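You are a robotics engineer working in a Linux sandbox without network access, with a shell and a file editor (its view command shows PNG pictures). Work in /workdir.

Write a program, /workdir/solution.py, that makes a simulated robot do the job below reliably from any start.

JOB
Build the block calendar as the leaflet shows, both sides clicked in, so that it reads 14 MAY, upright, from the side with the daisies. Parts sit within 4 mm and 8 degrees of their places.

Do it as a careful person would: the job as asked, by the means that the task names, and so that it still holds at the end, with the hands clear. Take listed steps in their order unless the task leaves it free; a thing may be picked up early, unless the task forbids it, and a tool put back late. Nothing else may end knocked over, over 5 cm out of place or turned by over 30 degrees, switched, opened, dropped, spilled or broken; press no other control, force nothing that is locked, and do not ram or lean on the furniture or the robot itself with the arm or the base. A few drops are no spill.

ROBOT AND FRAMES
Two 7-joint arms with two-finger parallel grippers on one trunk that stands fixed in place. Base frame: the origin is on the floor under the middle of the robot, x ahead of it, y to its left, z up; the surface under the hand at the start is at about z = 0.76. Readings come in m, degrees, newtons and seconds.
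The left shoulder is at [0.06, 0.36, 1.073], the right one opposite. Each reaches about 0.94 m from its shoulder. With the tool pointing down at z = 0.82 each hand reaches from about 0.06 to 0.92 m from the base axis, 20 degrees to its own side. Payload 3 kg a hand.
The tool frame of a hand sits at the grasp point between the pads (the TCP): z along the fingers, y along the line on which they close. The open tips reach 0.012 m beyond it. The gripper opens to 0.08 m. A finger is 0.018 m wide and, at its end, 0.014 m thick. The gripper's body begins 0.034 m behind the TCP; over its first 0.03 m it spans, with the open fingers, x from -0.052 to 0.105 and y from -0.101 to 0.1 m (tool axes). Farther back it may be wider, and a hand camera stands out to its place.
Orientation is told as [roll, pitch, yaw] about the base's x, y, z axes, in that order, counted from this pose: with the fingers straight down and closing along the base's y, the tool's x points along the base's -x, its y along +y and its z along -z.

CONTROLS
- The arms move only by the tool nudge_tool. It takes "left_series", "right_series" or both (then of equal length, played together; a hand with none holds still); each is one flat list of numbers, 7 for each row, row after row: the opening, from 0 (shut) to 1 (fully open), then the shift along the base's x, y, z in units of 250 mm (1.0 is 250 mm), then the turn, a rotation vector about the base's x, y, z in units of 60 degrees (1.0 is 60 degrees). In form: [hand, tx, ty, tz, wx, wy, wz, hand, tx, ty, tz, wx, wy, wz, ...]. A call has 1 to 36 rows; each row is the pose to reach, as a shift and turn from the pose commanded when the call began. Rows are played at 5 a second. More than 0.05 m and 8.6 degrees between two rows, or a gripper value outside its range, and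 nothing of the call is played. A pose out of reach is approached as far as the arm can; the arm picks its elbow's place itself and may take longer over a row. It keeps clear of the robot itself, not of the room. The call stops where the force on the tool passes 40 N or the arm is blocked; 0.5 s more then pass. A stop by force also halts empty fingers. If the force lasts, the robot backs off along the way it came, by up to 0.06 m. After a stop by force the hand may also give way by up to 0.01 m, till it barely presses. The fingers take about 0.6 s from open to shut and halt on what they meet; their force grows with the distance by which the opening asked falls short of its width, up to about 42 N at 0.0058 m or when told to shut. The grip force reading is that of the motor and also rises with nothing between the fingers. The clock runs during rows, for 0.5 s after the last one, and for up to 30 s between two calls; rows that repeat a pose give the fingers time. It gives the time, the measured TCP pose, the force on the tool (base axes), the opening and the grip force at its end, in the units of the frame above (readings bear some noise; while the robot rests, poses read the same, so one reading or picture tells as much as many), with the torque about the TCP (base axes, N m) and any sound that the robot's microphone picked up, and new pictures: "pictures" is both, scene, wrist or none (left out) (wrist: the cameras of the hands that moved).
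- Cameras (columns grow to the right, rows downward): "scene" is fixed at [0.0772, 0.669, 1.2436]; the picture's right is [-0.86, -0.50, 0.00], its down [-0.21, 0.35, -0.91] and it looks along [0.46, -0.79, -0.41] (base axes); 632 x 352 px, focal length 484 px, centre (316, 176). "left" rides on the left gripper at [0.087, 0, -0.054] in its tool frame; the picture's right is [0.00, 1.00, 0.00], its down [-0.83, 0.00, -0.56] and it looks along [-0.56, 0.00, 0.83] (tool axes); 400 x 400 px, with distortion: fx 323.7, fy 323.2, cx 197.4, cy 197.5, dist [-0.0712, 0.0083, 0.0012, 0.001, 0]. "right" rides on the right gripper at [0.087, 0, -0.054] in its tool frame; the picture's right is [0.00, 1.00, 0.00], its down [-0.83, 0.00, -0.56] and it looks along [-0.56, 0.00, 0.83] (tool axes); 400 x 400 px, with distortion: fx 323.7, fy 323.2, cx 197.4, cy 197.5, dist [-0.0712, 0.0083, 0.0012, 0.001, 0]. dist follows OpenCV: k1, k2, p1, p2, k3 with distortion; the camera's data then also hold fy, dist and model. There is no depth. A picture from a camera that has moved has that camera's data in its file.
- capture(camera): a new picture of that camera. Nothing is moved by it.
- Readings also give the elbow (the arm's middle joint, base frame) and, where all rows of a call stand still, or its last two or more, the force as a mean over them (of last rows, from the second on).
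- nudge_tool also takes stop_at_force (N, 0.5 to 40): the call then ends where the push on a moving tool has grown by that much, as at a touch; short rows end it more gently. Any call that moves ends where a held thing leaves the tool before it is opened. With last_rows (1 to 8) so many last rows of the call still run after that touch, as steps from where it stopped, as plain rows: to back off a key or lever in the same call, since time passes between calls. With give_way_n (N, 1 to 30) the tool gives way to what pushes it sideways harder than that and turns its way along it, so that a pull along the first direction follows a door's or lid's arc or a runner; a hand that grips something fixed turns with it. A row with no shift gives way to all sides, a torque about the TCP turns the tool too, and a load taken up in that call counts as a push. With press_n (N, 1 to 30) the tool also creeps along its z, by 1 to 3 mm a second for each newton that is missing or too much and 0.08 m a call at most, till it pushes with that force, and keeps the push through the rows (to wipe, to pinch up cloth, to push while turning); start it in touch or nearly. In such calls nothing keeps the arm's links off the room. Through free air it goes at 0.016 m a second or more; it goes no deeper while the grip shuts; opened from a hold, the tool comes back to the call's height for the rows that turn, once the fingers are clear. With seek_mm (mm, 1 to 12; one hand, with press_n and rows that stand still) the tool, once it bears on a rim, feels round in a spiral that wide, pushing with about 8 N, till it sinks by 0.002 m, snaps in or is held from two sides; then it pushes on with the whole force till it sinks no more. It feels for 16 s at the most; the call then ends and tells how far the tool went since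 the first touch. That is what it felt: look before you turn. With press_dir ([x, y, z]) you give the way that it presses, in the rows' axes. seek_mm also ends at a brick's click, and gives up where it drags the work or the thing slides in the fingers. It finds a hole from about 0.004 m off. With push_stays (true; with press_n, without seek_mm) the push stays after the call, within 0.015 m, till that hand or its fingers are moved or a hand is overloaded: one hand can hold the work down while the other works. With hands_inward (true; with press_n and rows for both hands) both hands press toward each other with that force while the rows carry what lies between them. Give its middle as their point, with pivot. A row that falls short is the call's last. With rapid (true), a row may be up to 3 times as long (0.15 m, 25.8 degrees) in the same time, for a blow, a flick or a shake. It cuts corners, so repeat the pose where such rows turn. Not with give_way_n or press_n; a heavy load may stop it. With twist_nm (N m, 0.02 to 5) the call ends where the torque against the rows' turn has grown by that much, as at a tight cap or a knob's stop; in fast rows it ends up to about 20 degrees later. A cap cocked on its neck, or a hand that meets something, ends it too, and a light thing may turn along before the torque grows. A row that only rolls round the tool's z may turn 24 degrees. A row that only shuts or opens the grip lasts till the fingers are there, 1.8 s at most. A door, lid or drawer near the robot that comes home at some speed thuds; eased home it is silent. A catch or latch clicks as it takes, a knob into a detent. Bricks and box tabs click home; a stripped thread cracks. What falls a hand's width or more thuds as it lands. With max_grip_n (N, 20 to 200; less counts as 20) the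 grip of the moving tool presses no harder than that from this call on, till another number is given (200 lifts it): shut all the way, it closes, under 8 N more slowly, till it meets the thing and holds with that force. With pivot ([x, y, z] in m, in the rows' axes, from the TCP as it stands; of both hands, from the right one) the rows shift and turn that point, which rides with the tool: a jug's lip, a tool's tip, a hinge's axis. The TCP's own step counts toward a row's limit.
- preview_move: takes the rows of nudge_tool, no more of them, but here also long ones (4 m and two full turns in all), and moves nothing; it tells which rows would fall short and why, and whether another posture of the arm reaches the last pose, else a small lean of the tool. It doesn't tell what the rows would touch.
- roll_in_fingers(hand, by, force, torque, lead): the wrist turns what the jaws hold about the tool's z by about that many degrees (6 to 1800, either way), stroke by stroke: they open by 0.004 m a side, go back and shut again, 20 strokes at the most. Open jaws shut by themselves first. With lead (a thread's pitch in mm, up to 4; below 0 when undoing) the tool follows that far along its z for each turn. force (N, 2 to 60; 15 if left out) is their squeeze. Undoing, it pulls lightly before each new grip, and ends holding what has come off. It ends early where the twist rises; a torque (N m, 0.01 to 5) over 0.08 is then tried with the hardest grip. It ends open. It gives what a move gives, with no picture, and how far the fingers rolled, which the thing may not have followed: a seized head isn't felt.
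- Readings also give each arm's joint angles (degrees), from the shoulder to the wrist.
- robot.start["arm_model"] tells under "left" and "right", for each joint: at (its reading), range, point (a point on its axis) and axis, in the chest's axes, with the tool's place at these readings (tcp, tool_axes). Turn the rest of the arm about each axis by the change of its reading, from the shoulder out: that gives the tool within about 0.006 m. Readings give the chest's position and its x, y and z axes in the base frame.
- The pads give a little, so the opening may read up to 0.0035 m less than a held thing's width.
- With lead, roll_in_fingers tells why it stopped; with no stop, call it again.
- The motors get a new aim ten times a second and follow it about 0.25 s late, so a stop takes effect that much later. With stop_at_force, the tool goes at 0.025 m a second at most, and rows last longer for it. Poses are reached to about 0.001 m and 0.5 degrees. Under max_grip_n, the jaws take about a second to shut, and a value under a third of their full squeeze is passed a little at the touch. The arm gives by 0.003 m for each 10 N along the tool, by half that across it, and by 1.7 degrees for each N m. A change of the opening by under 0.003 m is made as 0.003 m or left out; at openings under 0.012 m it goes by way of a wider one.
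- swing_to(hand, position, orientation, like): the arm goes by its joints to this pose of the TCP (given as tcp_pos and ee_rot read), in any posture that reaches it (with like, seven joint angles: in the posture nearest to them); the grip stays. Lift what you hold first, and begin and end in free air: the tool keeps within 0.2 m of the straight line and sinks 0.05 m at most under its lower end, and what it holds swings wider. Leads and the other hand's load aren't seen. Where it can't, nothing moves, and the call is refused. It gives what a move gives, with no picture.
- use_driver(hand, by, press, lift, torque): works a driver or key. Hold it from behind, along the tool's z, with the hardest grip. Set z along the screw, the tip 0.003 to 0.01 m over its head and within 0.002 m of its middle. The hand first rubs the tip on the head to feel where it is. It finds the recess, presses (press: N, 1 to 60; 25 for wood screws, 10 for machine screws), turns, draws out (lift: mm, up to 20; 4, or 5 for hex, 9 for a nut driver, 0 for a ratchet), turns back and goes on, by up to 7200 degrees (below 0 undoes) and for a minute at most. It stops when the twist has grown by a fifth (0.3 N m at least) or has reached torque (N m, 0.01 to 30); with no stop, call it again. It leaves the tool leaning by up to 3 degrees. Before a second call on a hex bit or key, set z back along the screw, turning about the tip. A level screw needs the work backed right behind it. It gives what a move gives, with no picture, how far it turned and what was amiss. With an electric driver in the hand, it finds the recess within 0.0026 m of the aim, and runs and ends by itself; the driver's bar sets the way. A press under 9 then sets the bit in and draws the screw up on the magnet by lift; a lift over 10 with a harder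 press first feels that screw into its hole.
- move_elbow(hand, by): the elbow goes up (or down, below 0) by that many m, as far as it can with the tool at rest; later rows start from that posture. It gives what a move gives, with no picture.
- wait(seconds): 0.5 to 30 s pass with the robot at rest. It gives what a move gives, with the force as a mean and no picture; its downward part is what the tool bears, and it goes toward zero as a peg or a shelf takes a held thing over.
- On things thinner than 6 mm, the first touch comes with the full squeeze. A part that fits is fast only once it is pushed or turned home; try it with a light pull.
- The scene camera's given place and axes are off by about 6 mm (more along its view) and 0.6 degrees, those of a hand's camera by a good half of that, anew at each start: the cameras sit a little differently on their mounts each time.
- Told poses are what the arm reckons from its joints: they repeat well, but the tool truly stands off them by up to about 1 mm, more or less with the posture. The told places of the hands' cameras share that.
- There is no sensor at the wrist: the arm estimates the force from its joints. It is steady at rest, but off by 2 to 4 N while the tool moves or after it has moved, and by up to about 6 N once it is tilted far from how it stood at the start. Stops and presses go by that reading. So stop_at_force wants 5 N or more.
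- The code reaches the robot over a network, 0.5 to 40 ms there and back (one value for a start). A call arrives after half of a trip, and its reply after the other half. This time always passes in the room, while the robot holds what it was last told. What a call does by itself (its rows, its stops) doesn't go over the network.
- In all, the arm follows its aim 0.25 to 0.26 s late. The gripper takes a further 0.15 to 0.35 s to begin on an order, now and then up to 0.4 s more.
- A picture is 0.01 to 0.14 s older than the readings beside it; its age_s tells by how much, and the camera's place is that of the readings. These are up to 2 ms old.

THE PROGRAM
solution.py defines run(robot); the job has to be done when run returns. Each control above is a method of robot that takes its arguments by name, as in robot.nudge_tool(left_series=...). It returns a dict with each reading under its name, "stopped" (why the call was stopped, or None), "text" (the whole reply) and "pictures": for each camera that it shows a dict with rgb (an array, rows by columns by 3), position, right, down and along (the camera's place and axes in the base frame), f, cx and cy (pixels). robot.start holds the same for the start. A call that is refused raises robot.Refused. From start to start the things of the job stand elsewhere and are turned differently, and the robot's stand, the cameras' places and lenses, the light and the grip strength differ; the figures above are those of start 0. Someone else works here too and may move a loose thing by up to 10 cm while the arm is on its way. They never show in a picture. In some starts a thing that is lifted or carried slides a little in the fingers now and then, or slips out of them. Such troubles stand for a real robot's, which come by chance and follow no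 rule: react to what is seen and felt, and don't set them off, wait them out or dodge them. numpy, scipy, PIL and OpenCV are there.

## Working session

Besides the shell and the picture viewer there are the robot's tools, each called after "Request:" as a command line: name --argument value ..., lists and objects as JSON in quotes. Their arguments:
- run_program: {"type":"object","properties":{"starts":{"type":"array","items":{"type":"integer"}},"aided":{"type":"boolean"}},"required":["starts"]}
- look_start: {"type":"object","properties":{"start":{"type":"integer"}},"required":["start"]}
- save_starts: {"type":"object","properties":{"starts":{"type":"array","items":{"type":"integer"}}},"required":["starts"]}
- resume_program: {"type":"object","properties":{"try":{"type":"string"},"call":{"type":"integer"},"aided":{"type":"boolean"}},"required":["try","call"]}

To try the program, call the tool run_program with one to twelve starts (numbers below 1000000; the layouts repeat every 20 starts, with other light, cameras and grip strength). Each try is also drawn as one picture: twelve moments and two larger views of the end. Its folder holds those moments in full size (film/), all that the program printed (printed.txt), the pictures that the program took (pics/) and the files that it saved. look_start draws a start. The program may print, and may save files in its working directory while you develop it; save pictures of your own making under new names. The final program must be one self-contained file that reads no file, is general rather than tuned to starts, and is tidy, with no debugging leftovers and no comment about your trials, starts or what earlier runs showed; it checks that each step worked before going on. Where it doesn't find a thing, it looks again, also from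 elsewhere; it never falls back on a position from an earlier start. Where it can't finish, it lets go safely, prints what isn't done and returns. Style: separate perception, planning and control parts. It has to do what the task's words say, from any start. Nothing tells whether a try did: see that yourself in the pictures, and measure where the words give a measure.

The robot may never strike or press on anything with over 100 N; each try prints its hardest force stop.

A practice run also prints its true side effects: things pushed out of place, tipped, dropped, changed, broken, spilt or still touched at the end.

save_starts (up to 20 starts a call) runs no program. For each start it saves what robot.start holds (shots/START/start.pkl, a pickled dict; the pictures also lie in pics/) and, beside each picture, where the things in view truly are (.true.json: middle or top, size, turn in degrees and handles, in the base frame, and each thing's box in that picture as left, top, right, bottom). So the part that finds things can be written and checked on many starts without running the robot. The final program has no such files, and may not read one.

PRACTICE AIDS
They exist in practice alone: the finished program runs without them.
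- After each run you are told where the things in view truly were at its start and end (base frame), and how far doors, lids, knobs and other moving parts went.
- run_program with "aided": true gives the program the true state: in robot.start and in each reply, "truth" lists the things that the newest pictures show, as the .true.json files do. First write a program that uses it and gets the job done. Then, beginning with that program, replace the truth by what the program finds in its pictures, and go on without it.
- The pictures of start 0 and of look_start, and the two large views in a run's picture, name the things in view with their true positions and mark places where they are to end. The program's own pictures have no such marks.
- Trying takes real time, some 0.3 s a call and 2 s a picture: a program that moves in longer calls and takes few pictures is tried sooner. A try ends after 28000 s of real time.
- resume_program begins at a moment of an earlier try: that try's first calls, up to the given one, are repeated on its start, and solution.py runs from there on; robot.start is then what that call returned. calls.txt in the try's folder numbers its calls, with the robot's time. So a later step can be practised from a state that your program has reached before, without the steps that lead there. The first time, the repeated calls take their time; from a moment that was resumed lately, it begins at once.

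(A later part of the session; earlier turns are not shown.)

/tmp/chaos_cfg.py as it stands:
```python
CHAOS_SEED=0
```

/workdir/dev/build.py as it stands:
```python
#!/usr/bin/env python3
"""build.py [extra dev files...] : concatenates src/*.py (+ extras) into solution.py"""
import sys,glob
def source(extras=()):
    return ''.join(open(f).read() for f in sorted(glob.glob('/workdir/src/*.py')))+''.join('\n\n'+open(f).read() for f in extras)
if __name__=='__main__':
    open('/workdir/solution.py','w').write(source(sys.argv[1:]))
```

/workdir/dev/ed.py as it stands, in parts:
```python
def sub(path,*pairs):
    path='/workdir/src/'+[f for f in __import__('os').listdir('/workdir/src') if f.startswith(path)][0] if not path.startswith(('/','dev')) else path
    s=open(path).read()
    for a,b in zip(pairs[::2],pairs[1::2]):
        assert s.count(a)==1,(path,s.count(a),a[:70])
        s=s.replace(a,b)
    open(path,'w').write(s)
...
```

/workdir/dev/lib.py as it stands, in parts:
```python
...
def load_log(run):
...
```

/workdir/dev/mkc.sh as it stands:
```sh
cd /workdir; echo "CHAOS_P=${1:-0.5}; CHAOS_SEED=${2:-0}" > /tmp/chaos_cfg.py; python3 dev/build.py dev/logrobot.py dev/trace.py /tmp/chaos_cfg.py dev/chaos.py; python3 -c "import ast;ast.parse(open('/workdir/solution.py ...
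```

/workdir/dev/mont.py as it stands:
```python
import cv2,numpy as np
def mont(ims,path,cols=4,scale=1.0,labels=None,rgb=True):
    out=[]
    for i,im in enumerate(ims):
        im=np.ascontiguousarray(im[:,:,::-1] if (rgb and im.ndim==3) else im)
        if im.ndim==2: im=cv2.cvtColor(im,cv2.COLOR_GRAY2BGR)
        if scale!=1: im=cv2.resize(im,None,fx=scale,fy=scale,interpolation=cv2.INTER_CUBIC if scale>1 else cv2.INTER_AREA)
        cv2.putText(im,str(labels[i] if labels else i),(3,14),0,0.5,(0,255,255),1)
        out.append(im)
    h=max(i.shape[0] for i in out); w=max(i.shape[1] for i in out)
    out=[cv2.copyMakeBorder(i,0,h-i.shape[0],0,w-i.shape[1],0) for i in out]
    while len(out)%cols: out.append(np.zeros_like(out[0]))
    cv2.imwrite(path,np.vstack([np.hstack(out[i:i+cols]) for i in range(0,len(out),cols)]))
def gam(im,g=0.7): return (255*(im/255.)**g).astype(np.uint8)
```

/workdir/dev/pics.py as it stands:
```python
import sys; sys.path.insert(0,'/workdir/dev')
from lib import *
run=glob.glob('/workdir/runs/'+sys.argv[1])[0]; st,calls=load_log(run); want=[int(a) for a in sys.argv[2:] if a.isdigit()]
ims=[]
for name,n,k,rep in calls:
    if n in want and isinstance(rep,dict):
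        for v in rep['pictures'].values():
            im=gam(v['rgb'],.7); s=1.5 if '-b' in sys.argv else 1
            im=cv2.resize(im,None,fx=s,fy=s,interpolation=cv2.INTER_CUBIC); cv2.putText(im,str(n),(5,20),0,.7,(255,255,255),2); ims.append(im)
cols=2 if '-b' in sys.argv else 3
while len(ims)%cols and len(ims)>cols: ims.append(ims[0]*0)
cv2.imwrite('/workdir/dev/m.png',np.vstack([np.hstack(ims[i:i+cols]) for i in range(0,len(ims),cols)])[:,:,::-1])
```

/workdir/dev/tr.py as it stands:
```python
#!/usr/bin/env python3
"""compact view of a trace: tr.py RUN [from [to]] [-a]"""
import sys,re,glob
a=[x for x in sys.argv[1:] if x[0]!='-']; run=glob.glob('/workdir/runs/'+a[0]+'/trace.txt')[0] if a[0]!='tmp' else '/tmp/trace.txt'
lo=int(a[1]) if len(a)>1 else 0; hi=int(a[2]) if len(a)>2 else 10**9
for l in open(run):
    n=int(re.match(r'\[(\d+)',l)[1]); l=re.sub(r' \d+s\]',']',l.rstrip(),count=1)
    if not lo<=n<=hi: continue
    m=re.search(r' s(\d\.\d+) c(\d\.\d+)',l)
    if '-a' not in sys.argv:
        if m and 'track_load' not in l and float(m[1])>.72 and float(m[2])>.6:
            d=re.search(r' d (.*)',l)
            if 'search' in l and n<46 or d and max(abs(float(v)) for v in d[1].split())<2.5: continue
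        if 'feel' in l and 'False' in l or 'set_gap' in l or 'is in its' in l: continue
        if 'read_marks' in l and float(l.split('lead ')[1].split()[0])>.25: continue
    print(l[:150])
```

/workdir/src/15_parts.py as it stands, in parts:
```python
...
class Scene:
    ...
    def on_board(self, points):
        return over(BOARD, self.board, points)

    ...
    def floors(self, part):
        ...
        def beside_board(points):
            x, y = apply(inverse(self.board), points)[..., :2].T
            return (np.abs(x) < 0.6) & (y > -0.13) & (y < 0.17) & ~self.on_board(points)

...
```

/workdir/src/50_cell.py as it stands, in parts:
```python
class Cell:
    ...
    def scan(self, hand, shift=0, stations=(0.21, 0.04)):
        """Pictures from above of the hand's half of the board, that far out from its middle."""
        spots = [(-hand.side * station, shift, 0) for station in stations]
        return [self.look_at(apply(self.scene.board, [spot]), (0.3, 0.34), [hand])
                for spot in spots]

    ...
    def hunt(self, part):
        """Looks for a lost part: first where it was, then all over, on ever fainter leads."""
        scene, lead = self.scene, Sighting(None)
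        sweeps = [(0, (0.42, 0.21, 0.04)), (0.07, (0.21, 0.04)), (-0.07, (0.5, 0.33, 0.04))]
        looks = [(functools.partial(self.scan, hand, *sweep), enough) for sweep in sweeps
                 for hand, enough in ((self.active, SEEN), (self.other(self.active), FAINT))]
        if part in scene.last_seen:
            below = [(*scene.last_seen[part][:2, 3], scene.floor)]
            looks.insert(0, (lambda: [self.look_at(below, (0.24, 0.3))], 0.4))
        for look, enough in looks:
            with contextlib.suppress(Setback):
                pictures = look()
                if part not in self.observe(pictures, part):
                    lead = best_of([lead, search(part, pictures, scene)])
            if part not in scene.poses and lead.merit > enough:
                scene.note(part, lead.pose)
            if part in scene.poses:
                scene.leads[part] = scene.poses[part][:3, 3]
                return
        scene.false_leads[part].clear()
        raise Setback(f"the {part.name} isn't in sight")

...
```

Request:
run_program --starts '[120,121,122,123,124,125,126,127,128,129]' --aided true

```text
start 120: the program ran to its end; ended at 1547 s after 687 calls; force stops 0; side effects: none; picture: runs/048_start120/film.png
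truly, at the start (base frame, m): green month bar middle [0.471, -0.348, 0.772], turned -19.0 degrees; orange month bar middle [0.647, -0.184, 0.772], turned -85.0 degrees; yellow month bar middle [0.639, 0.007, 0.772], turned -84.0 degrees; pink date cube middle [0.485, 0.022, 0.785], turned 163.0 degrees; blue date cube middle [0.589, 0.283, 0.783], turned 50.0 degrees; calendar roof middle [0.462, -0.202, 0.771], turned 108.0 degrees; calendar side middle [0.615, 0.183, 0.809], turned -90.0 degrees; calendar side middle [0.615, 0.137, 0.809], turned -90.0 degrees; box lid middle [0.77, -0.41, 0.857], turned -90.0 degrees; calendar plinth middle [0.577, -0.04, 0.78], turned -90.0 degrees; calendar leaflet middle [0.776, -0.041, 0.893], turned -90.0 degrees; teal work board middle [0.545, -0.04, 0.77], turned -90.0 degrees; gift box middle [0.77, -0.41, 0.808], turned -90.0 degrees; blue card offcut middle [0.81, -0.27, 0.76], turned -28.0 degrees; lemon print bag clip lever middle [0.777, 0.382, 0.781], turned to -0.0 degrees (shut 0.0, open 20.0); lemon print bag clip middle [0.78, 0.383, 0.775], turned -69.0 degrees
truly, at the end (base frame, m): green month bar middle [0.471, -0.348, 0.772], turned -19.0 degrees; orange month bar middle [0.505, 0.211, 0.772], turned -60.0 degrees; yellow month bar middle [0.465, 0.129, 0.772], turned -120.0 degrees; pink date cube middle [0.485, 0.022, 0.785], turned 163.0 degrees; blue date cube middle [0.589, 0.283, 0.783], turned 50.0 degrees; calendar roof middle [0.462, -0.202, 0.771], turned 108.0 degrees; calendar side middle [0.497, -0.382, 0.781], turned -104.0 degrees; calendar side middle [0.586, -0.083, 0.811], turned -90.0 degrees; box lid middle [0.77, -0.41, 0.857], turned -90.0 degrees; gift box middle [0.77,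 -0.41, 0.808], turned -90.0 degrees
truly, parts that move: lemon print bag clip lever turns from 0 (shut) to 20 (open) degrees: -0 at the start, -0 to -0 on the way, -0 at the end; embosser lever turns from -22 (shut) to 2 (open) degrees: -22 at the start, -22 to -22 on the way, -22 at the end; label maker print key slides from 0 (shut) to 2 (open) mm: -0 at the start, -0 to -0 on the way, -0 at the end; label maker power key slides from 0 (shut) to 2 (open) mm: -0 at the start, -0 to -0 on the way, -0 at the end; label maker space key slides from 0 (shut) to 2 (open) mm: -0 at the start, -0 to -0 on the way, -0 at the end; top right drawer cabinet drawer slides from 0 (shut) to 315 (open) mm: 0 at the start, 0 to 0 on the way, 0 at the end; label maker delete key slides from 0 (shut) to 2 (open) mm: -0 at the start, -0 to -0 on the way, -0 at the end; grey floral bag clip lever turns from 0 (shut) to 20 (open) degrees: -0 at the start, -0 to -0 on the way, -0 at the end
[686] Not finished, as the left side isn't seen well enough. Not in place: left side, green bar, orange bar, yellow bar, pink cube, blue cube, roof.

start 121: the program ran to its end; ended at 1492 s after 619 calls; force stops 0; side effects: none; picture: runs/048_start121/film.png
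truly, at the start (base frame, m): green month bar middle [0.644, -0.269, 0.772], turned 107.0 degrees; orange month bar middle [0.774, -0.223, 0.772], turned 69.0 degrees; yellow month bar middle [0.721, -0.116, 0.772], turned -140.0 degrees; pink date cube middle [0.7, 0.287, 0.785], turned -34.0 degrees; blue date cube middle [0.728, 0.118, 0.785], turned 49.0 degrees; calendar roof middle [0.625, 0.014, 0.771], turned -75.0 degrees; calendar side middle [0.765, 0.233, 0.809], turned -90.0 degrees; calendar side middle [0.765, 0.187, 0.809], turned -90.0 degrees; teal work board middle [0.695, 0.01, 0.77], turned -90.0 degrees; calendar plinth middle [0.727, 0.01, 0.78], turned -90.0 degrees; long marker cap middle [0.921, 0.332, 0.775], turned 83.0 degrees
truly, at the end (base frame, m): green month bar middle [0.644, -0.269, 0.772], turned 106.0 degrees; orange month bar middle [0.774, -0.223, 0.772], turned 69.0 degrees; yellow month bar middle [0.721, -0.116, 0.772], turned -140.0 degrees; pink date cube middle [0.7, 0.287, 0.785], turned -34.0 degrees; blue date cube middle [0.728, 0.118, 0.785], turned 49.0 degrees; calendar roof middle [0.625, 0.014, 0.771], turned -75.0 degrees; calendar side middle [0.703, 0.423, 0.799], turned -126.0 degrees; calendar side middle [0.736, -0.033, 0.811], turned -90.0 degrees
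truly, parts that move: lemon print bag clip lever turns from 0 (shut) to 20 (open) degrees: -0 at the start, -0 to -0 on the way, -0 at the end; top right drawer cabinet drawer slides from 0 (shut) to 315 (open) mm: 0 at the start, 0 to 0 on the way, 0 at the end; embosser lever turns from -22 (shut) to 2 (open) degrees: -22 at the start, -22 to -22 on the way, -22 at the end; grey floral bag clip lever turns from 0 (shut) to 20 (open) degrees: -0 at the start, -0 to -0 on the way, -0 at the end; biscuit clip lever turns from 0 (shut) to 16 (open) degrees: -0 at the start, -0 to -0 on the way, -0 at the end
[618] Not finished, as the left side isn't where it was. Not in place: left side, green bar, orange bar, yellow bar, pink cube, blue cube, roof.

start 122: the program ran to its end; ended at 649 s after 341 calls; force stops 0; side effects: none; picture: runs/048_start122/film.png
truly, at the start (base frame, m): green month bar middle [0.749, -0.284, 0.772], turned 83.0 degrees; orange month bar middle [0.573, -0.041, 0.772], turned -29.0 degrees; yellow month bar middle [0.572, -0.196, 0.772], turned 115.0 degrees; pink date cube middle [0.632, -0.149, 0.785], turned 95.0 degrees; blue date cube middle [0.596, 0.227, 0.785], turned -105.0 degrees; calendar roof middle [0.581, -0.336, 0.771], turned -2.0 degrees; calendar side middle [0.715, 0.183, 0.809], turned -90.0 degrees; calendar side middle [0.715, 0.137, 0.809], turned -90.0 degrees; teal work board middle [0.645, -0.04, 0.77], turned -90.0 degrees; calendar plinth middle [0.677, -0.04, 0.78], turned -90.0 degrees; lilac crystal pen middle [0.905, 0.298, 0.774], turned 85.0 degrees; calendar leaflet middle [0.876, -0.041, 0.893], turned -90.0 degrees; white pencil middle [0.925, 0.287, 0.774], turned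 83.0 degrees; lemon print bag clip lever middle [0.878, 0.382, 0.781], turned to -0.0 degrees (shut 0.0, open 20.0); box lid middle [0.87, -0.41, 0.857], turned -90.0 degrees; lemon print bag clip middle [0.88, 0.383, 0.775], turned -69.0 degrees
truly, at the end (base frame, m): yellow month bar middle [0.68, -0.039, 0.788], turned -90.0 degrees; pink date cube middle [0.693, -0.019, 0.813], turned -90.0 degrees; blue date cube middle [0.692, -0.058, 0.813], turned -90.0 degrees; calendar roof middle [0.692, -0.039, 0.842], turned 90.0 degrees; calendar side middle [0.692, 0.004, 0.811], turned -90.0 degrees; calendar side middle [0.692, -0.081, 0.811], turned -90.0 degrees
truly, parts that move: lemon print bag clip lever turns from 0 (shut) to 20 (open) degrees: -0 at the start, -0 to -0 on the way, -0 at the end; top right drawer cabinet drawer slides from 0 (shut) to 315 (open) mm: 0 at the start, 0 to 0 on the way, 0 at the end; second right drawer cabinet drawer slides from 0 (shut) to 315 (open) mm: 0 at the start, 0 to 0 on the way, 0 at the end; grey floral bag clip lever turns from 0 (shut) to 20 (open) degrees: -0 at the start, -0 to -0 on the way, -0 at the end; embosser lever turns from -22 (shut) to 2 (open) degrees: -22 at the start, -22 to -22 on the way, -22 at the end
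[340] The calendar is built and reads 14 MAY.

start 123: the program ran to its end; ended at 1440 s after 612 calls; force stops 0; side effects: none; picture: runs/048_start123/film.png
truly, at the start (base frame, m): green month bar middle [0.73, -0.102, 0.772], turned 60.0 degrees; orange month bar middle [0.69, -0.005, 0.772], turned -53.0 degrees; yellow month bar middle [0.545, -0.083, 0.772], turned -56.0 degrees; pink date cube middle [0.657, 0.208, 0.785], turned 41.0 degrees; blue date cube middle [0.655, 0.392, 0.785], turned 167.0 degrees; calendar roof middle [0.57, 0.06, 0.771], turned -90.0 degrees; calendar side middle [0.715, 0.333, 0.809], turned -90.0 degrees; calendar side middle [0.715, 0.287, 0.809], turned -90.0 degrees; box lid middle [0.87, -0.26, 0.857], turned -90.0 degrees; teal work board middle [0.645, 0.11, 0.77], turned -90.0 degrees; calendar plinth middle [0.677, 0.11, 0.78], turned -90.0 degrees
truly, at the end (base frame, m): green month bar middle [0.73, -0.102, 0.772], turned 60.0 degrees; orange month bar middle [0.69, -0.005, 0.772], turned -53.0 degrees; yellow month bar middle [0.545, -0.083, 0.772], turned -56.0 degrees; pink date cube middle [0.657, 0.208, 0.785], turned 41.0 degrees; blue date cube middle [0.655, 0.392, 0.785], turned 167.0 degrees; calendar roof middle [0.57, 0.06, 0.771], turned -90.0 degrees; calendar side middle [0.715, 0.333, 0.809], turned -90.0 degrees; calendar side middle [0.669, 0.476, 0.799], turned -72.0 degrees
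truly, parts that move: lemon print bag clip lever turns from 0 (shut) to 20 (open) degrees: -0 at the start, -0 to -0 on the way, -0 at the end; top right drawer cabinet drawer slides from 0 (shut) to 315 (open) mm: 0 at the start, 0 to 0 on the way, 0 at the end; second right drawer cabinet drawer slides from 0 (shut) to 315 (open) mm: 0 at the start, 0 to 0 on the way, 0 at the end; grey floral bag clip lever turns from 0 (shut) to 20 (open) degrees: -0 at the start, -0 to -0 on the way, -0 at the end; embosser lever turns from -22 (shut) to 2 (open) degrees: -22 at the start, -22 to -22 on the way, -22 at the end; biscuit clip lever turns from 0 (shut) to 16 (open) degrees: -0 at the start, -0 to -0 on the way, -0 at the end
[611] Not finished, as the right side isn't seen well enough. Not in place: right side, left side, green bar, orange bar, yellow bar, pink cube, blue cube, roof.

start 124: the program ran to its end; ended at 794 s after 387 calls; force stops 0; side effects: none; picture: runs/048_start124/film.png
truly, at the start (base frame, m): green month bar middle [0.584, -0.325, 0.772], turned -84.0 degrees; orange month bar middle [0.587, -0.207, 0.772], turned -85.0 degrees; yellow month bar middle [0.728, -0.276, 0.772], turned 50.0 degrees; pink date cube middle [0.697, 0.14, 0.785], turned 149.0 degrees; blue date cube middle [0.604, 0.252, 0.785], turned -42.0 degrees; calendar roof middle [0.62, -0.09, 0.771], turned -90.0 degrees; calendar side middle [0.765, 0.183, 0.809], turned -90.0 degrees; calendar side middle [0.765, 0.137, 0.809], turned -90.0 degrees; teal work board middle [0.695, -0.04, 0.77], turned -90.0 degrees; calendar plinth middle [0.727, -0.04, 0.78], turned -90.0 degrees; calendar leaflet middle [0.926, -0.041, 0.893],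 turned -90.0 degrees; box lid middle [0.92, -0.41, 0.857], turned -90.0 degrees
truly, at the end (base frame, m): pink date cube middle [0.74, -0.015, 0.813], turned -89.0 degrees; blue date cube middle [0.739, -0.053, 0.813], turned -89.0 degrees; calendar roof middle [0.74, -0.034, 0.842], turned -89.0 degrees; calendar side middle [0.739, 0.009, 0.811], turned 91.0 degrees; calendar side middle [0.74, -0.077, 0.811], turned -89.0 degrees
truly, parts that move: lemon print bag clip lever turns from 0 (shut) to 20 (open) degrees: -0 at the start, -0 to -0 on the way, -0 at the end; top right drawer cabinet drawer slides from 0 (shut) to 315 (open) mm: 0 at the start, 0 to 0 on the way, 0 at the end; grey floral bag clip lever turns from 0 (shut) to 20 (open) degrees: -0 at the start, -0 to -0 on the way, -0 at the end; embosser lever turns from -22 (shut) to 2 (open) degrees: -22 at the start, -22 to -22 on the way, -22 at the end; label maker print key slides from 0 (shut) to 2 (open) mm: -0 at the start, -0 to -0 on the way, -0 at the end; biscuit clip lever turns from 0 (shut) to 16 (open) degrees: -0 at the start, -0 to -0 on the way, -0 at the end; second right drawer cabinet drawer slides from 0 (shut) to 315 (open) mm: 0 at the start, 0 to 0 on the way, 0 at the end
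[386] The calendar is built and reads 14 MAY.

start 125: the program ran to its end; ended at 650 s after 346 calls; force stops 0; side effects: none; picture: runs/048_start125/film.png
truly, at the start (base frame, m): green month bar middle [0.683, -0.141, 0.772], turned 38.0 degrees; orange month bar middle [0.615, -0.052, 0.772], turned -32.0 degrees; yellow month bar middle [0.695, -0.055, 0.772], turned 60.0 degrees; pink date cube middle [0.647, 0.417, 0.785], turned -12.0 degrees; blue date cube middle [0.659, 0.284, 0.785], turned -15.0 degrees; calendar roof middle [0.59, 0.075, 0.771], turned -88.0 degrees; calendar side middle [0.765, 0.333, 0.809], turned -90.0 degrees; calendar side middle [0.765, 0.287, 0.809], turned -90.0 degrees; teal work board middle [0.695, 0.11, 0.77], turned -90.0 degrees; box lid middle [0.92, -0.26, 0.857], turned -90.0 degrees; calendar plinth middle [0.727, 0.11, 0.78], turned -90.0 degrees; calendar leaflet middle [0.926, 0.109, 0.893], turned -90.0 degrees; gift box middle [0.92, -0.26, 0.808], turned -90.0 degrees
truly, at the end (base frame, m): yellow month bar middle [0.725, 0.108, 0.788], turned -90.0 degrees; pink date cube middle [0.737, 0.127, 0.813], turned -90.0 degrees; blue date cube middle [0.737, 0.088, 0.813], turned -90.0 degrees; calendar roof middle [0.737, 0.107, 0.842], turned -90.0 degrees; calendar side middle [0.737, 0.15, 0.811], turned -90.0 degrees; calendar side middle [0.737, 0.064, 0.811], turned -90.0 degrees
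truly, parts that move: lemon print bag clip lever turns from 0 (shut) to 20 (open) degrees: -0 at the start, -0 to -0 on the way, -0 at the end; top right drawer cabinet drawer slides from 0 (shut) to 315 (open) mm: 0 at the start, 0 to 0 on the way, 0 at the end; embosser lever turns from -22 (shut) to 2 (open) degrees: -22 at the start, -22 to -22 on the way, -22 at the end; second right drawer cabinet drawer slides from 0 (shut) to 315 (open) mm: 0 at the start, 0 to 0 on the way, 0 at the end; biscuit clip lever turns from 0 (shut) to 16 (open) degrees: -0 at the start, -0 to -0 on the way, -0 at the end; grey floral bag clip lever turns from 0 (shut) to 20 (open) degrees: -0 at the start, -0 to -0 on the way, -0 at the end; third right drawer cabinet drawer slides from 0 (shut) to 315 (open) mm: 0 at the start, 0 to 0 on the way, 0 at the end; correction tape supply reel turns from 0 (shut) to 360 (open) degrees: -0 at the start, -0 to -0 on the way, -0 at the end
[345] The calendar is built and reads 14 MAY.

start 126: the program ran to its end; ended at 607 s after 316 calls; force stops 1, the hardest at 40 N; side effects: none; picture: runs/048_start126/film.png
truly, at the start (base frame, m): green month bar middle [0.546, -0.272, 0.772], turned 71.0 degrees; orange month bar middle [0.616, -0.282, 0.772], turned -40.0 degrees; yellow month bar middle [0.62, -0.18, 0.772], turned -40.0 degrees; pink date cube middle [0.48, -0.217, 0.785], turned 91.0 degrees; blue date cube middle [0.481, 0.231, 0.785], turned 0.0 degrees; calendar roof middle [0.519, -0.006, 0.771], turned -114.0 degrees; calendar side middle [0.665, 0.183, 0.809], turned -90.0 degrees; calendar side middle [0.665, 0.137, 0.809], turned -90.0 degrees; long marker cap middle [0.821, 0.282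, 0.775], turned 83.0 degrees; lemon print bag clip lever middle [0.828, 0.382, 0.781], turned to -0.0 degrees (shut 0.0, open 20.0); lilac crystal pen middle [0.855, 0.298, 0.774], turned 85.0 degrees; lemon print bag clip middle [0.83, 0.383, 0.775], turned -69.0 degrees; grey floral bag clip lever middle [0.82, 0.418, 0.781], turned to -0.0 degrees (shut 0.0, open 20.0); white pencil middle [0.875, 0.287, 0.774], turned 83.0 degrees; grey floral bag clip middle [0.822, 0.42, 0.775], turned -55.0 degrees; teal highlighter middle [0.879, 0.329, 0.776], turned 82.0 degrees
truly, at the end (base frame, m): orange month bar middle [0.645, -0.04, 0.788], turned -89.0 degrees; yellow month bar middle [0.632, -0.04, 0.788], turned -89.0 degrees
truly, parts that move: lemon print bag clip lever turns from 0 (shut) to 20 (open) degrees: -0 at the start, -0 to -0 on the way, -0 at the end; grey floral bag clip lever turns from 0 (shut) to 20 (open) degrees: -0 at the start, -0 to -0 on the way, -0 at the end; top right drawer cabinet drawer slides from 0 (shut) to 315 (open) mm: 0 at the start, 0 to 0 on the way, 0 at the end; second right drawer cabinet drawer slides from 0 (shut) to 315 (open) mm: 0 at the start, 0 to 0 on the way, 0 at the end; third right drawer cabinet drawer slides from 0 (shut) to 315 (open) mm: 0 at the start, 0 to 0 on the way, 0 at the end; embosser lever turns from -22 (shut) to 2 (open) degrees: -22 at the start, -22 to -22 on the way, -22 at the end; biscuit clip lever turns from 0 (shut) to 16 (open) degrees: -0 at the start, -0 to -0 on the way, -0 at the end
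[101] REFUSED 101 swing_to it found no way there; nothing moved
[315] The calendar is built and reads 14 MAY.

start 127: the program ran to its end; ended at 1455 s after 566 calls; force stops 0; side effects: none; picture: runs/048_start127/film.png
truly, at the start (base frame, m): green month bar middle [0.634, 0.042, 0.772], turned -47.0 degrees; orange month bar middle [0.766, -0.2, 0.772], turned -177.0 degrees; yellow month bar middle [0.661, -0.303, 0.772], turned 75.0 degrees; pink date cube middle [0.637, 0.12, 0.785], turned 136.0 degrees; blue date cube middle [0.681, 0.243, 0.785], turned -177.0 degrees; calendar roof middle [0.641, -0.18, 0.771], turned 59.0 degrees; calendar side middle [0.765, 0.183, 0.809], turned -90.0 degrees; calendar side middle [0.765, 0.137, 0.809], turned -90.0 degrees; calendar plinth middle [0.727, -0.04, 0.78], turned -90.0 degrees; teal work board middle [0.695, -0.04, 0.77], turned -90.0 degrees; long marker cap middle [0.921, 0.282, 0.775], turned 83.0 degrees; lemon print bag clip lever middle [0.928, 0.382, 0.781], turned to -0.0 degrees (shut 0.0, open 20.0); grey floral bag clip lever middle [0.92, 0.418, 0.781], turned to -0.0 degrees (shut 0.0, open 20.0); lemon print bag clip middle [0.93, 0.383, 0.775], turned -69.0 degrees; calendar leaflet middle [0.926, -0.041, 0.893], turned -90.0 degrees; box lid middle [0.92, -0.41, 0.857], turned -90.0 degrees
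truly, at the end (base frame, m): green month bar middle [0.634, 0.042, 0.772], turned -47.0 degrees; orange month bar middle [0.766, -0.2, 0.772], turned -177.0 degrees; yellow month bar middle [0.661, -0.303, 0.772], turned 75.0 degrees; pink date cube middle [0.637, 0.12, 0.785], turned 136.0 degrees; blue date cube middle [0.681, 0.243, 0.785], turned -177.0 degrees; calendar roof middle [0.641, -0.18, 0.771], turned 59.0 degrees; calendar side middle [0.701, 0.316, 0.799], turned -61.0 degrees; calendar side middle [0.735, -0.084, 0.811], turned -90.0 degrees
truly, parts that move: lemon print bag clip lever turns from 0 (shut) to 20 (open) degrees: -0 at the start, -0 to -0 on the way, -0 at the end; grey floral bag clip lever turns from 0 (shut) to 20 (open) degrees: -0 at the start, -0 to -0 on the way, -0 at the end; top right drawer cabinet drawer slides from 0 (shut) to 315 (open) mm: 0 at the start, 0 to 0 on the way, 0 at the end; second right drawer cabinet drawer slides from 0 (shut) to 315 (open) mm: 0 at the start, 0 to 0 on the way, 0 at the end; biscuit clip lever turns from 0 (shut) to 16 (open) degrees: -0 at the start, -0 to -0 on the way, -0 at the end; embosser lever turns from -22 (shut) to 2 (open) degrees: -22 at the start, -22 to -22 on the way, -22 at the end
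[565] Not finished, as the left side isn't seen well enough. Not in place: left side, green bar, orange bar, yellow bar, pink cube, blue cube, roof.

start 128: the program ran to its end; ended at 1350 s after 749 calls; force stops 0; side effects: cal pink on the floor; picture: runs/048_start128/film.png
truly, at the start (base frame, m): green month bar middle [0.652, -0.359, 0.772], turned 111.0 degrees; orange month bar middle [0.788, -0.332, 0.772], turned 110.0 degrees; yellow month bar middle [0.724, -0.333, 0.772], turned -56.0 degrees; pink date cube middle [0.801, -0.221, 0.785], turned 139.0 degrees; blue date cube middle [0.742, 0.212, 0.785], turned 90.0 degrees; calendar roof middle [0.672, -0.105, 0.771], turned 97.0 degrees; calendar side middle [0.815, 0.133, 0.809], turned -90.0 degrees; calendar side middle [0.815, 0.087, 0.809], turned -90.0 degrees; teal work board middle [0.745, -0.09, 0.77], turned -90.0 degrees; calendar plinth middle [0.777, -0.09, 0.78], turned -90.0 degrees; calendar leaflet middle [0.976, -0.091, 0.893], turned -90.0 degrees; lilac crystal pen middle [1.005, 0.248, 0.774], turned 85.0 degrees; lemon print bag clip lever middle [0.978, 0.332, 0.781], turned to -0.0 degrees (shut 0.0, open 20.0); white pencil middle [1.025, 0.236, 0.774], turned 83.0 degrees
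truly, at the end (base frame, m): green month bar middle [0.81, -0.096, 0.788], turned 94.0 degrees; orange month bar middle [0.797, -0.095, 0.788], turned -86.0 degrees; yellow month bar middle [0.785, -0.097, 0.788], turned -86.0 degrees; pink date cube middle [1.017, -0.722, 0.019], turned 145.0 degrees; blue date cube middle [0.742, 0.212, 0.785], turned 90.0 degrees; calendar roof middle [0.667, 0.04, 0.771], turned 90.0 degrees; calendar side middle [0.794, -0.053, 0.811], turned -86.0 degrees; calendar side middle [0.8, -0.139, 0.811], turned -86.0 degrees
truly, parts that move: lemon print bag clip lever turns from 0 (shut) to 20 (open) degrees: -0 at the start, -0 to -0 on the way, -0 at the end; label maker print key slides from 0 (shut) to 2 (open) mm: -0 at the start, -0 to -0 on the way, -0 at the end; top right drawer cabinet drawer slides from 0 (shut) to 315 (open) mm: 0 at the start, 0 to 0 on the way, 0 at the end; embosser lever turns from -22 (shut) to 2 (open) degrees: -22 at the start, -22 to -22 on the way, -22 at the end; grey floral bag clip lever turns from 0 (shut) to 20 (open) degrees: -0 at the start, -0 to -0 on the way, -0 at the end; second right drawer cabinet drawer slides from 0 (shut) to 315 (open) mm: 0 at the start, 0 to 0 on the way, 0 at the end; crystal pen top turns from 0 (shut) to 180 (open) degrees: -0 at the start, -0 to -0 on the way, -0 at the end
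[748] Not finished, as the pink cube isn't in sight. Not in place: pink cube, blue cube, roof.

start 129: the program ran to its end; ended at 989 s after 577 calls; force stops 0; side effects: cal green on the floor; picture: runs/048_start129/film.png
truly, at the start (base frame, m): green month bar middle [0.702, -0.273, 0.772], turned -150.0 degrees; orange month bar middle [0.744, -0.129, 0.772], turned 80.0 degrees; yellow month bar middle [0.613, -0.211, 0.772], turned -72.0 degrees; pink date cube middle [0.589, -0.098, 0.785], turned -3.0 degrees; blue date cube middle [0.7, 0.259, 0.785], turned 96.0 degrees; calendar roof middle [0.674, -0.174, 0.771], turned 89.0 degrees; calendar side middle [0.715, 0.183, 0.809], turned -90.0 degrees; calendar side middle [0.715, 0.137, 0.809], turned -90.0 degrees; long marker cap middle [0.871, 0.282, 0.775], turned 83.0 degrees; lemon print bag clip lever middle [0.877, 0.382, 0.781], turned to -0.0 degrees (shut 0.0, open 20.0); calendar plinth middle [0.677, -0.04, 0.78], turned -90.0 degrees; grey floral bag clip lever middle [0.87, 0.418, 0.781], turned to -0.0 degrees (shut 0.0, open 20.0); lemon print bag clip middle [0.88, 0.383, 0.775], turned -69.0 degrees; teal work board middle [0.645, -0.04, 0.77], turned -90.0 degrees; grey floral bag clip middle [0.872, 0.42, 0.775], turned -55.0 degrees; lilac crystal pen middle [0.905, 0.298, 0.774], turned 85.0 degrees
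truly, at the end (base frame, m): green month bar middle [0.595, -0.535, 0.006], turned -127.0 degrees; orange month bar middle [0.744, -0.129, 0.772], turned 80.0 degrees; yellow month bar middle [0.613, -0.211, 0.772], turned -72.0 degrees; pink date cube middle [0.589, -0.098, 0.785], turned -3.0 degrees; blue date cube middle [0.7, 0.259, 0.785], turned 96.0 degrees; calendar roof middle [0.674, -0.174, 0.771], turned 89.0 degrees; calendar side middle [0.687, 0.002, 0.811], turned -90.0 degrees; calendar side middle [0.686, -0.084, 0.811], turned -90.0 degrees
truly, parts that move: lemon print bag clip lever turns from 0 (shut) to 20 (open) degrees: -0 at the start, -0 to -0 on the way, -0 at the end; grey floral bag clip lever turns from 0 (shut) to 20 (open) degrees: -0 at the start, -0 to -0 on the way, -0 at the end; top right drawer cabinet drawer slides from 0 (shut) to 315 (open) mm: 0 at the start, 0 to 0 on the way, 0 at the end; embosser lever turns from -22 (shut) to 2 (open) degrees: -22 at the start, -22 to -22 on the way, -22 at the end; biscuit clip lever turns from 0 (shut) to 16 (open) degrees: -0 at the start, -0 to -0 on the way, -0 at the end; second right drawer cabinet drawer slides from 0 (shut) to 315 (open) mm: 0 at the start, 0 to 0 on the way, 0 at the end
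[576] Not finished, as the green bar isn't in sight. Not in place: green bar, orange bar, yellow bar, pink cube, blue cube, roof.
```

```bash
cd /workdir; python3 dev/sum.py '048_*' | cut -c1-420; grep -h "CHAOS" runs/048_*/trace.txt; python3 dev/tr.py 048_start121 95 175 | cut -c1-170 | head -60
```

```text
048_start126 316 |  yell 1.0/0 pink 1.5/0 blue 1.9/0 cale 1.0/0 | 98 green bar isn't where it was; 101 REFUSED 101 swing_to it found no way there; nothing moved; 178 right hand didn't get where it was going; *281 roof slip; 
048_start125 346 |  yell 1.1/0 pink 0.8/0 blue 0.6/0 cale 0.0/0 | 167 left hand has no clear way; *246 blue cube slip; 261 blue cube isn't where it was; 272 blue cube slip; 
048_start122 341 |  yell 1.1/0 pink 1.2/0 blue 0.8/0 cale 1.0/0 | 123 green bar slip; *212 yellow bar slip; *293 blue cube slip; 
048_start124 387 |  yell 0.4/0 pink 1.5/0 blue 0.7/0 cale 1.0/0 | *86 left side slip; 115 left side had to be slid free; *331 blue cube slip; 
048_start129 577 |  yell 181.2/18 pink 126.7/87 blue 321.0/-174 cale 151.2/-1 | *105 green bar slip; 147 green bar isn't in sight x12; 576 Not finished, as green bar isn't in sight. Not in place: green bar, orange bar, yellow bar, pink cube, blue cube, roof; 
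048_start128 749 |  yell 0.5/0 pink 1047.0/-129 blue 333.8/176 cale 201.4/-4 | *263 pink cube slip; 315 pink cube isn't in sight x12; 748 Not finished, as pink cube isn't in sight. Not in place: pink cube, blue cube, roof; 
048_start127 566 |  yell 269.7/165 pink 174.5/-134 blue 309.5/-87 cale 182.2/-31 | *82 left side slip; 118 left side isn't seen well enough x12; 565 Not finished, as left side isn't seen well enough. Not in place: left side, green bar, orange bar, yellow bar, pink cube, blue cube, roof; 
048_start123 612 |  yell 232.0/34 pink 88.2/131 blue 304.2/-103 cale 144.1/0 | *64 right side slip; 115 right side isn't seen well enough x12; 611 Not finished, as right side isn't seen well enough. Not in place: right side, left side, green bar, orange bar, yellow bar, pink cube, blue cube, roof; 
048_start121 619 |  yell 127.1/-50 pink 261.7/56 blue 130.8/139 cale 131.8/15 | *86 left side slip; 113 left side isn't seen well enough x11; 618 left side isn't where it was; 618 Not finished, as left side isn't where it was. Not in place: left side, green bar, orange bar, yellow bar, pink cube, blue cube, roof; 
048_start120 687 |  yell 201.6/-30 pink 113.3/-107 blue 343.8/140 cale 216.0/18 | *131 left side slip; 189 left side isn't seen well enough x12; 686 Not finished, as left side isn't seen well enough. Not in place: left side, green bar, orange bar, yellow bar, pink cube, blue cube, roof; 
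[131 280s] CHAOS left left side [ 0.563 -0.399  0.766]
[86 170s] CHAOS left left side [0.703 0.422 0.766]
[212 415s] CHAOS left yellow bar [ 0.594 -0.406  0.765]
[293 561s] CHAOS left blue cube [0.589 0.333 0.765]
[64 130s] CHAOS left right side [0.668 0.475 0.766]
[86 170s] CHAOS left left side [0.721 0.314 0.766]
[331 693s] CHAOS left blue cube [0.677 0.463 0.766]
[246 488s] CHAOS left blue cube [0.653 0.506 0.765]
[281 548s] CHAOS left roof [ 0.545 -0.393  0.765]
[82 168s] CHAOS left left side [0.701 0.316 0.766]
[263 514s] CHAOS left pink cube [ 0.692 -0.562  0.765]
[105 212s] CHAOS left green bar [ 0.595 -0.537  0.765]
[100] track orange bar s0.40 c0.44 v1.00 n6 d 0.6 -0.5 0.1 0.0 0.0 0.5
[100] track green bar s0.49 c0.92 v1.00 n8 d 0.8 -6.9 0.0 0.0 0.0 0.9
[100] search green bar s0.65 c0.71 v1.00 n9 dbt0.07 at [ 0.645 -0.263  0.772]
[100] search left side s0.39 c0.68 v0.92 n16 dbt0.00 at [0.775 0.228 0.808]
[100] search left side s0.39 c0.68 v0.92 n16 dbt0.00 at [0.775 0.228 0.808]
[100] hunt left side lead [ 0.777 -0.203  0.781]
[102] track left side s0.28 c0.12 v1.00 n23 d 3.2 -5.4 1.5 0.0 -0.0 -0.3
[102] search left side s0.62 c0.85 v0.67 n16 dbt0.21 at [ 0.721 -0.322  0.763]
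[104] search left side s0.45 c0.86 v0.87 n14 dbt0.00 at [0.768 0.24  0.807]
[104] search left side s0.45 c0.86 v0.87 n14 dbt0.00 at [0.768 0.24  0.807]
[104] hunt left side lead [0.768 0.24  0.807]
[105] track left side s0.59 c0.86 v0.87 n15 d 0.0 -0.3 -0.3 -0.8 -0.2 0.3
[105] search left side s0.58 c0.87 v0.87 n15 dbt0.00 at [0.768 0.239 0.807]
[107] track left side s0.20 c0.42 v0.87 n28 d 1.2 5.0 -0.1 -0.0 0.1 -0.8
[107] search left side s0.73 c0.88 v0.68 n16 dbt0.16 at [0.777 0.34  0.764]
[107] track left side s0.61 c0.89 v0.68 n18 d 0.2 -0.2 -0.0 -2.5 0.0 0.1
[109] track left side s0.14 c0.43 v1.00 n33 d 0.0 1.5 -0.0 -0.0 -0.0 1.1
[109] search left side s0.42 c0.67 v1.00 n34 dbt0.13 at [0.847 0.293 0.764]
[111] track left side s0.21 c0.49 v1.00 n32 d 0.2 2.6 -0.0 -0.0 -0.0 0.2
[111] search left side s0.60 c0.91 v1.00 n21 dbt0.30 at [0.759 0.23  0.785]
[111] track left side s0.36 c0.62 v1.00 n44 d 0.8 0.5 0.4 1.6 -2.6 0.6
[111] track left side s0.13 c0.46 v1.00 n65 d 0.3 2.2 -0.2 -0.0 0.0 -0.5
[111] search_tumbled left side s0.36 c0.62 v1.00 n44 dbt0.12 n=2 at [0.852 0.308 0.812] tilt 27 d 75.5 -32.2 48.5 27.8 -104.8 55.6
[113] track left side s0.26 c0.20 v1.00 n30 d -2.0 0.5 -0.0 -0.0 -0.0 0.3
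[113] search left side s0.50 c0.68 v1.00 n23 dbt0.16 at [0.847 0.263 0.762]
[113] >> Trying again: the left side isn't seen well enough.
[115] search left side s0.30 c0.62 v0.91 n17 dbt0.00 at [0.77  0.227 0.807]
[115] search left side s0.30 c0.62 v0.91 n17 dbt0.00 at [0.77  0.227 0.807]
[121] search left side s0.29 c0.61 v0.95 n19 dbt0.00 at [0.76  0.234 0.807]
[121] search left side s0.29 c0.61 v0.95 n19 dbt0.00 at [0.76  0.234 0.807]
[128] track green bar s0.60 c0.99 v1.00 n35 d 0.7 -0.0 0.0 -0.0 0.0 0.5
[128] search left side s0.70 c0.86 v0.69 n6 dbt0.27 at [0.755 0.196 0.784]
[128] search left side s0.70 c0.86 v0.69 n6 dbt0.27 at [0.755 0.196 0.784]
[128] hunt left side lead [0.755 0.196 0.784]
[131] track left side s0.21 c0.65 v1.00 n22 d -0.7 3.4 -0.2 0.4 -0.1 5.6
[131] search left side s0.40 c0.87 v0.95 n19 dbt0.00 at [0.765 0.182 0.808]
[132] track left side s0.13 c0.65 v1.00 n22 d 3.2 -1.3 -0.2 0.4 -0.1 -0.8
[132] search left side s0.46 c0.87 v0.87 n19 dbt0.00 at [0.765 0.18  0.808]
[132] track left side s0.62 c0.91 v1.00 n67 d 0.0 -0.1 1.0 -0.8 -0.3 0.1
[132] track left side s0.16 c0.68 v1.00 n44 d 3.9 -1.6 -0.2 0.4 -0.1 -0.4
[132] search_tumbled left side s0.62 c0.91 v1.00 n67 dbt0.39 n=2 at [0.764 0.207 0.802] tilt 22 d 9.2 11.1 17.9 -20.4 7.0 26.4
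[133] track left side s0.18 c0.64 v1.00 n22 d 1.8 -2.1 -0.2 0.4 -0.1 -1.4
[133] search left side s0.48 c0.87 v0.87 n20 dbt0.00 at [0.765 0.18  0.808]
[133] track left side s0.56 c0.91 v1.00 n100 d 0.0 0.0 -0.2 0.2 0.3 -0.1
[133] track left side s0.13 c0.68 v1.00 n67 d 4.1 -1.2 -0.2 0.4 -0.1 0.4
[133] search_tumbled left side s0.56 c0.91 v1.00 n100 dbt0.14 n=3 at [0.764 0.21  0.8  ] tilt 23 d 9.9 13.8 15.9 7.4 -32.2 -153.0
[134] search left side s0.48 c0.87 v0.87 n20 dbt0.00 at [0.765 0.18  0.808]
[134] search left side s0.48 c0.87 v0.87 n20 dbt0.00 at [0.765 0.18  0.808]
[134] hunt left side lead [0.765 0.18  0.808]
[135] track left side s0.37 c0.87 v0.90 n20 d 0.5 0.8 -0.6 1.3 -0.6 0.1
[135] search left side s0.39 c0.87 v0.95 n20 dbt0.00 at [0.765 0.182 0.808]
[137] search pink cube s0.67 c0.84 v0.27 n8 dbt0.06 at [0.702 0.283 0.785]
[137] track left side s0.54 c0.84 v0.87 n16 d 3.8 -4.5 -0.6 1.3 -0.5 1.1
[137] search left side s0.28 c0.84 v1.00 n20 dbt0.00 at [0.768 0.187 0.807]
[137] track left side s0.49 c0.91 v1.00 n65 d 0.0 -0.0 -0.2 -0.3 0.0 -0.1
[137] track left side s0.43 c0.75 v0.89 n39 d -1.4 -1.1 -1.4 -1.6 2.4 -1.0
[137] search_tumbled left side s0.49 c0.91 v1.00 n65 dbt0.15 n=2 at [0.766 0.207 0.801] tilt 24 d -3.1 31.3 -6.2 -111.6 -6.9 -9.4
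[140] track left side s0.21 c0.55 v1.00 n29 d -2.1 -1.8 9.9 -0.1 -0.1 -0.2
[140] track left side s0.37 c0.90 v1.00 n66 d -0.0 2.4 -2.2 -0.0 -7.4 -0.2
[140] track left side s0.29 c0.69 v0.90 n65 d -0.6 -1.1 -0.9 -1.7 1.1 -0.9
```

```bash
cd /workdir; python3 dev/tr.py 048_start126 160 192 | cut -c1-260; python3 dev/pics.py 048_start126 170 171 172 173 174 175 176 177 179 180 181 182 183; python3 dev/tr.py 048_start125 160 170 | cut -c1-200
```

```text
[166] sits orange bar True off 0.4 -0.1 0.1 -0.0 0.0 -0.1
[168] sits yellow bar False off 140.3 -8.3 -16.1 0.0 0.0 49.6
[168] TRANSFER yellow bar right w12 [1. 0. 9.] [ 0.621 -0.18   0.781] yaw 140 tilt 8 -> [ 0.609 -0.04   0.797] yaw 105 tilt 8 True
[177] _call right stopped in row 26 (right hand): the force on the tool passed its limit at 40 N (the readings are from after th | 1.2 -0.2 3.4 0.0 -1
[178] >> Trying again: the right hand didn't get where it was going.
[180] track_load yellow bar s1.00 c0.94 v0.95 n20 d(tool) -0.6 0.4 -0.3 -0.0 -0.0 0.2
[187] sits yellow bar False off 249.0 -53.0 -16.1 0.0 0.1 60.2
[187] TRANSFER yellow bar right w12 [1. 0. 9.] [ 0.577 -0.289  0.781] yaw 150 tilt 8 -> [ 0.609 -0.04   0.797] yaw 105 tilt 8 True
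[167] >> Trying again: the left hand has no clear way.
[169] track_load yellow bar s1.00 c0.80 v0.96 n19 d(tool) -0.6 -0.1 0.8 -0.0 0.0 -0.1
```

View /workdir/dev/m.png

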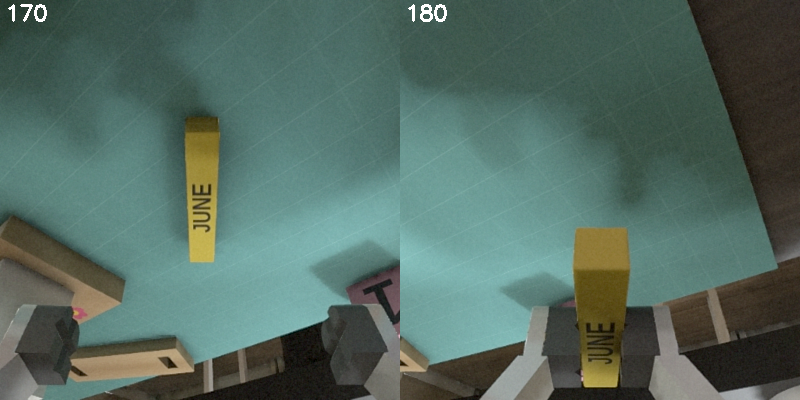

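```bash
cd /workdir; python3 - <<'E'
import sys; sys.path.insert(0,'dev')
from lib import *
st,calls=load_log('runs/048_start126')
for name,n,k,rep in calls:
    if 174<=n<=179 and isinstance(rep,dict):
        print(n,name,{a:(len(b)//7 if 'series' in a else b) for a,b in k.items()},rep['t'],rep['right_tcp_pos'],rep['right_ee_rot'],rep['right_force'],rep['right_moment'],rep['right_joint angles'],rep['right_elbow'],rep['stopped'],rep.get('heard'))
        if n==177: print(np.array(k['right_series']).reshape(-1,7)[:,1:]*[250,250,250,60,60,60]); print(rep['text'][:900])
E
```

```text
174 nudge_tool {'right_series': 1} 346.9 [0.6211, -0.18, 0.7814] [-0.1, -8.0, 140.3] [0.1, -0.1, 0.7] [-0.02, 0.2, 0.18] [-17.4, 42.5, 33.9, 112.8, -26.3, 38.4, -108.3] [0.326, -0.3949, 1.26] None None
175 nudge_tool {'right_series': 2} 347.8 [0.6211, -0.1801, 0.7814] [-0.1, -8.0, 140.3] [0.2, -0.3, 0.7] [0.01, 0.22, 0.17] [-17.4, 42.5, 33.9, 112.8, -26.3, 38.4, -108.3] [0.326, -0.3949, 1.26] None None
176 nudge_tool {'right_series': 8} 349.9 [0.6212, -0.1802, 0.8214] [-0.1, -8.0, 140.3] [0.7, 0.0, -0.7] [0.0, 0.22, 0.15] [-19.8, 37.8, 37.1, 114.1, -23.5, 41.8, -109.7] [0.3081, -0.397, 1.2819] None None
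177 nudge_tool {'right_series': 26} 355.6 [0.6406, -0.4296, 0.8044] [-0.4, -6.7, 163.9] [-1.2, 0.5, -0.2] [0.11, -0.15, -0.05] [-40.7, 39.2, 34.5, 112.5, -29.2, 44.6, -152.3] [0.282, -0.489, 1.2751] stopped in row 26 (right hand): the force on the tool passed its limit at 40 N (the readings are from after the stop); the commanded pose is now the measured one None
[[  -4.667    0.       5.833    0.       0.      -0.   ]
 [ -18.      -0.      22.5      0.       0.      -0.   ]
 [ -31.333    0.      39.167    0.       0.      -0.   ]
 [ -38.       0.      47.5      0.       0.      -0.   ]
 [ -40.       0.      50.       0.       0.      -0.   ]
 [ -39.466   -7.273   50.      -0.       0.001    0.697]
 [ -37.94   -28.053   50.      -0.001    0.004    2.687]
 [ -36.414  -48.833   50.      -0.002    0.007    4.678]
 [ -34.888  -69.612   50.      -0.003    0.01     6.669]
 [ -33.362  -90.392   50.      -0.004    0.012    8.659]
 [ -31.836 -111.172   50.      -0.005    0.015   10.65 ]
 [ -30.31  -131.952   50.      -0.006    0.018   12.641]
 [ -28.785 -152.731   50.      -0.007    0.021   14.631]
 [ -27.259 -173.511   50.      -0.009    0.023   16.622]
 [ -25.732 -194.291   50.      -0.01     0.026   18.613]
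 [ -24.206 -215.071   50.      -0.012    0.029   20.604]
 [ -22.681 -235.85    50.      -0.013    0.031   22.594]
 [ -21.918 -246.24    50.      -0.014    0.032   23.59 ]
 [ -21.689 -249.357   50.      -0.015    0.033   23.888]
 [ -18.189 -249.357   43.867   -0.015    0.033   23.888]
 [  -8.189 -249.357   26.343   -0.015    0.033   23.888]
 [   1.811 -249.357    8.82    -0.015    0.033   23.888]
 [  11.811 -249.357   -8.704   -0.015    0.033   23.888]
 [  16.811 -249.357  -17.466   -0.015    0.033   23.888]
 [  18.311 -249.357  -20.094   -0.015    0.033   23.888]
 [  18.311 -249.357  -20.094   -0.015    0.033   23.888]]
t: 355.6
left_tcp_pos: [0.4202, 0.5202, 1.0501]
left_ee_rot: [0.2, 0.0, -0.1]
left_force: [0.6, 0.5, 0.7]
left_moment: [0.08, -0.01, 0.05]
left_finger_gap: 0.0799
left_grasp_force: 0.0
left_joint angles: [-134.8, 55.1, 120.3, 144.4, -46.8, 77.1, 14.0]
left_elbow: [-0.0549, 0.5769, 1.288]
right_tcp_pos: [0.6406, -0.4296, 0.8044]
right_ee_rot: [-0.4, -6.7, 163.9]
right_force: [-1.2, 0.5, -0.2]
right_moment: [0.11, -0.15, -0.05]
right_finger_gap: 0.0116
right_grasp_force: 35.1
right_joint angles: [-40.7, 39.2, 34.5, 112.5, -29.2, 44.6, -152.3]
right_elbow: [0.282, -0.489, 1.2751]
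right joints allow a turn about the tool's z of: [320.0, -70.0]
chest position: [0.0002, 0.0001, 1.0731]
chest axes: [[1.0, 0.0001, -0.0002], [-0.0001, 1.0, 0.0], [0.0002, 0.0, 1.0]]
stops so far: 1, the hardest at 40 N
stopped in row 26 (right hand): the force on the tool passed its limit at 40 N (the readings are
178 nudge_tool {'right_series': 10} 358.1 [0.6397, -0.4296, 0.864] [0.0, -7.0, 163.8] [-0.6, 0.6, -1.1] [-0.01, 0.05, 0.01] [-43.6, 32.4, 38.6, 113.3, -24.5, 50.2, -154.8] [0.258, -0.477, 1.3051] None None
179 nudge_tool {'right_series': 11} 360.9 [0.5756, -0.2894, 0.8414] [-0.1, -7.9, 149.9] [0.2, -1.6, 1.6] [0.05, 0.18, -0.04] [-35.3, 26.7, 40.9, 128.0, -20.1, 39.7, -130.0] [0.253, -0.4298, 1.3268] None None
```

```bash
cd /workdir; python3 - <<'E'
exec(open('dev/ed.py').read())
sub('15', "return (np.abs(x) < 0.6) & (y > -0.13) & (y < 0.17) & ~self.on_board(points)", "return (x > -0.6) & (x < 0.47) & (y > -0.13) & (y < 0.17) & ~self.on_board(points)")
sub('50','''        sweeps = [(0, (0.42, 0.21, 0.04)), (0.07, (0.21, 0.04)), (-0.07, (0.5, 0.33, 0.04))]
        looks = [(functools.partial(self.scan, hand, *sweep), enough) for sweep in sweeps
''','''        looks = [(functools.partial(self.scan, hand, shift, (0.04, 0.21, 0.42)), enough)
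                 for shift in (0, 0.07, -0.07)
''', "Pictures from above of the hand's half of the board, that far out from its middle.", "Pictures from above on the hand's side, that far out from the board's middle.")
E
awk 'length>100' src/*.py; sed -n 183,206p src/50_cell.py; sh dev/mk.sh
```

```text
    def hunt(self, part):
        """Looks for a lost part: first where it was, then all over, on ever fainter leads."""
        scene, lead = self.scene, Sighting(None)
        looks = [(functools.partial(self.scan, hand, shift, (0.04, 0.21, 0.42)), enough)
                 for shift in (0, 0.07, -0.07)
                 for hand, enough in ((self.active, SEEN), (self.other(self.active), FAINT))]
        if part in scene.last_seen:
            below = [(*scene.last_seen[part][:2, 3], scene.floor)]
            looks.insert(0, (lambda: [self.look_at(below, (0.24, 0.3))], 0.4))
        for look, enough in looks:
            with contextlib.suppress(Setback):
                pictures = look()
                if part not in self.observe(pictures, part):
                    lead = best_of([lead, search(part, pictures, scene)])
            if part not in scene.poses and lead.merit > enough:
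                scene.note(part, lead.pose)
            if part in scene.poses:
                scene.leads[part] = scene.poses[part][:3, 3]
                return
        scene.false_leads[part].clear()
        raise Setback(f"the {part.name} isn't in sight")

    def locate(self, part):
```

```bash
cd /workdir; python3 dev/pics.py 048_start121 104 107 109; sh dev/mkc.sh 0.35 7
```

```text
(no output)
```

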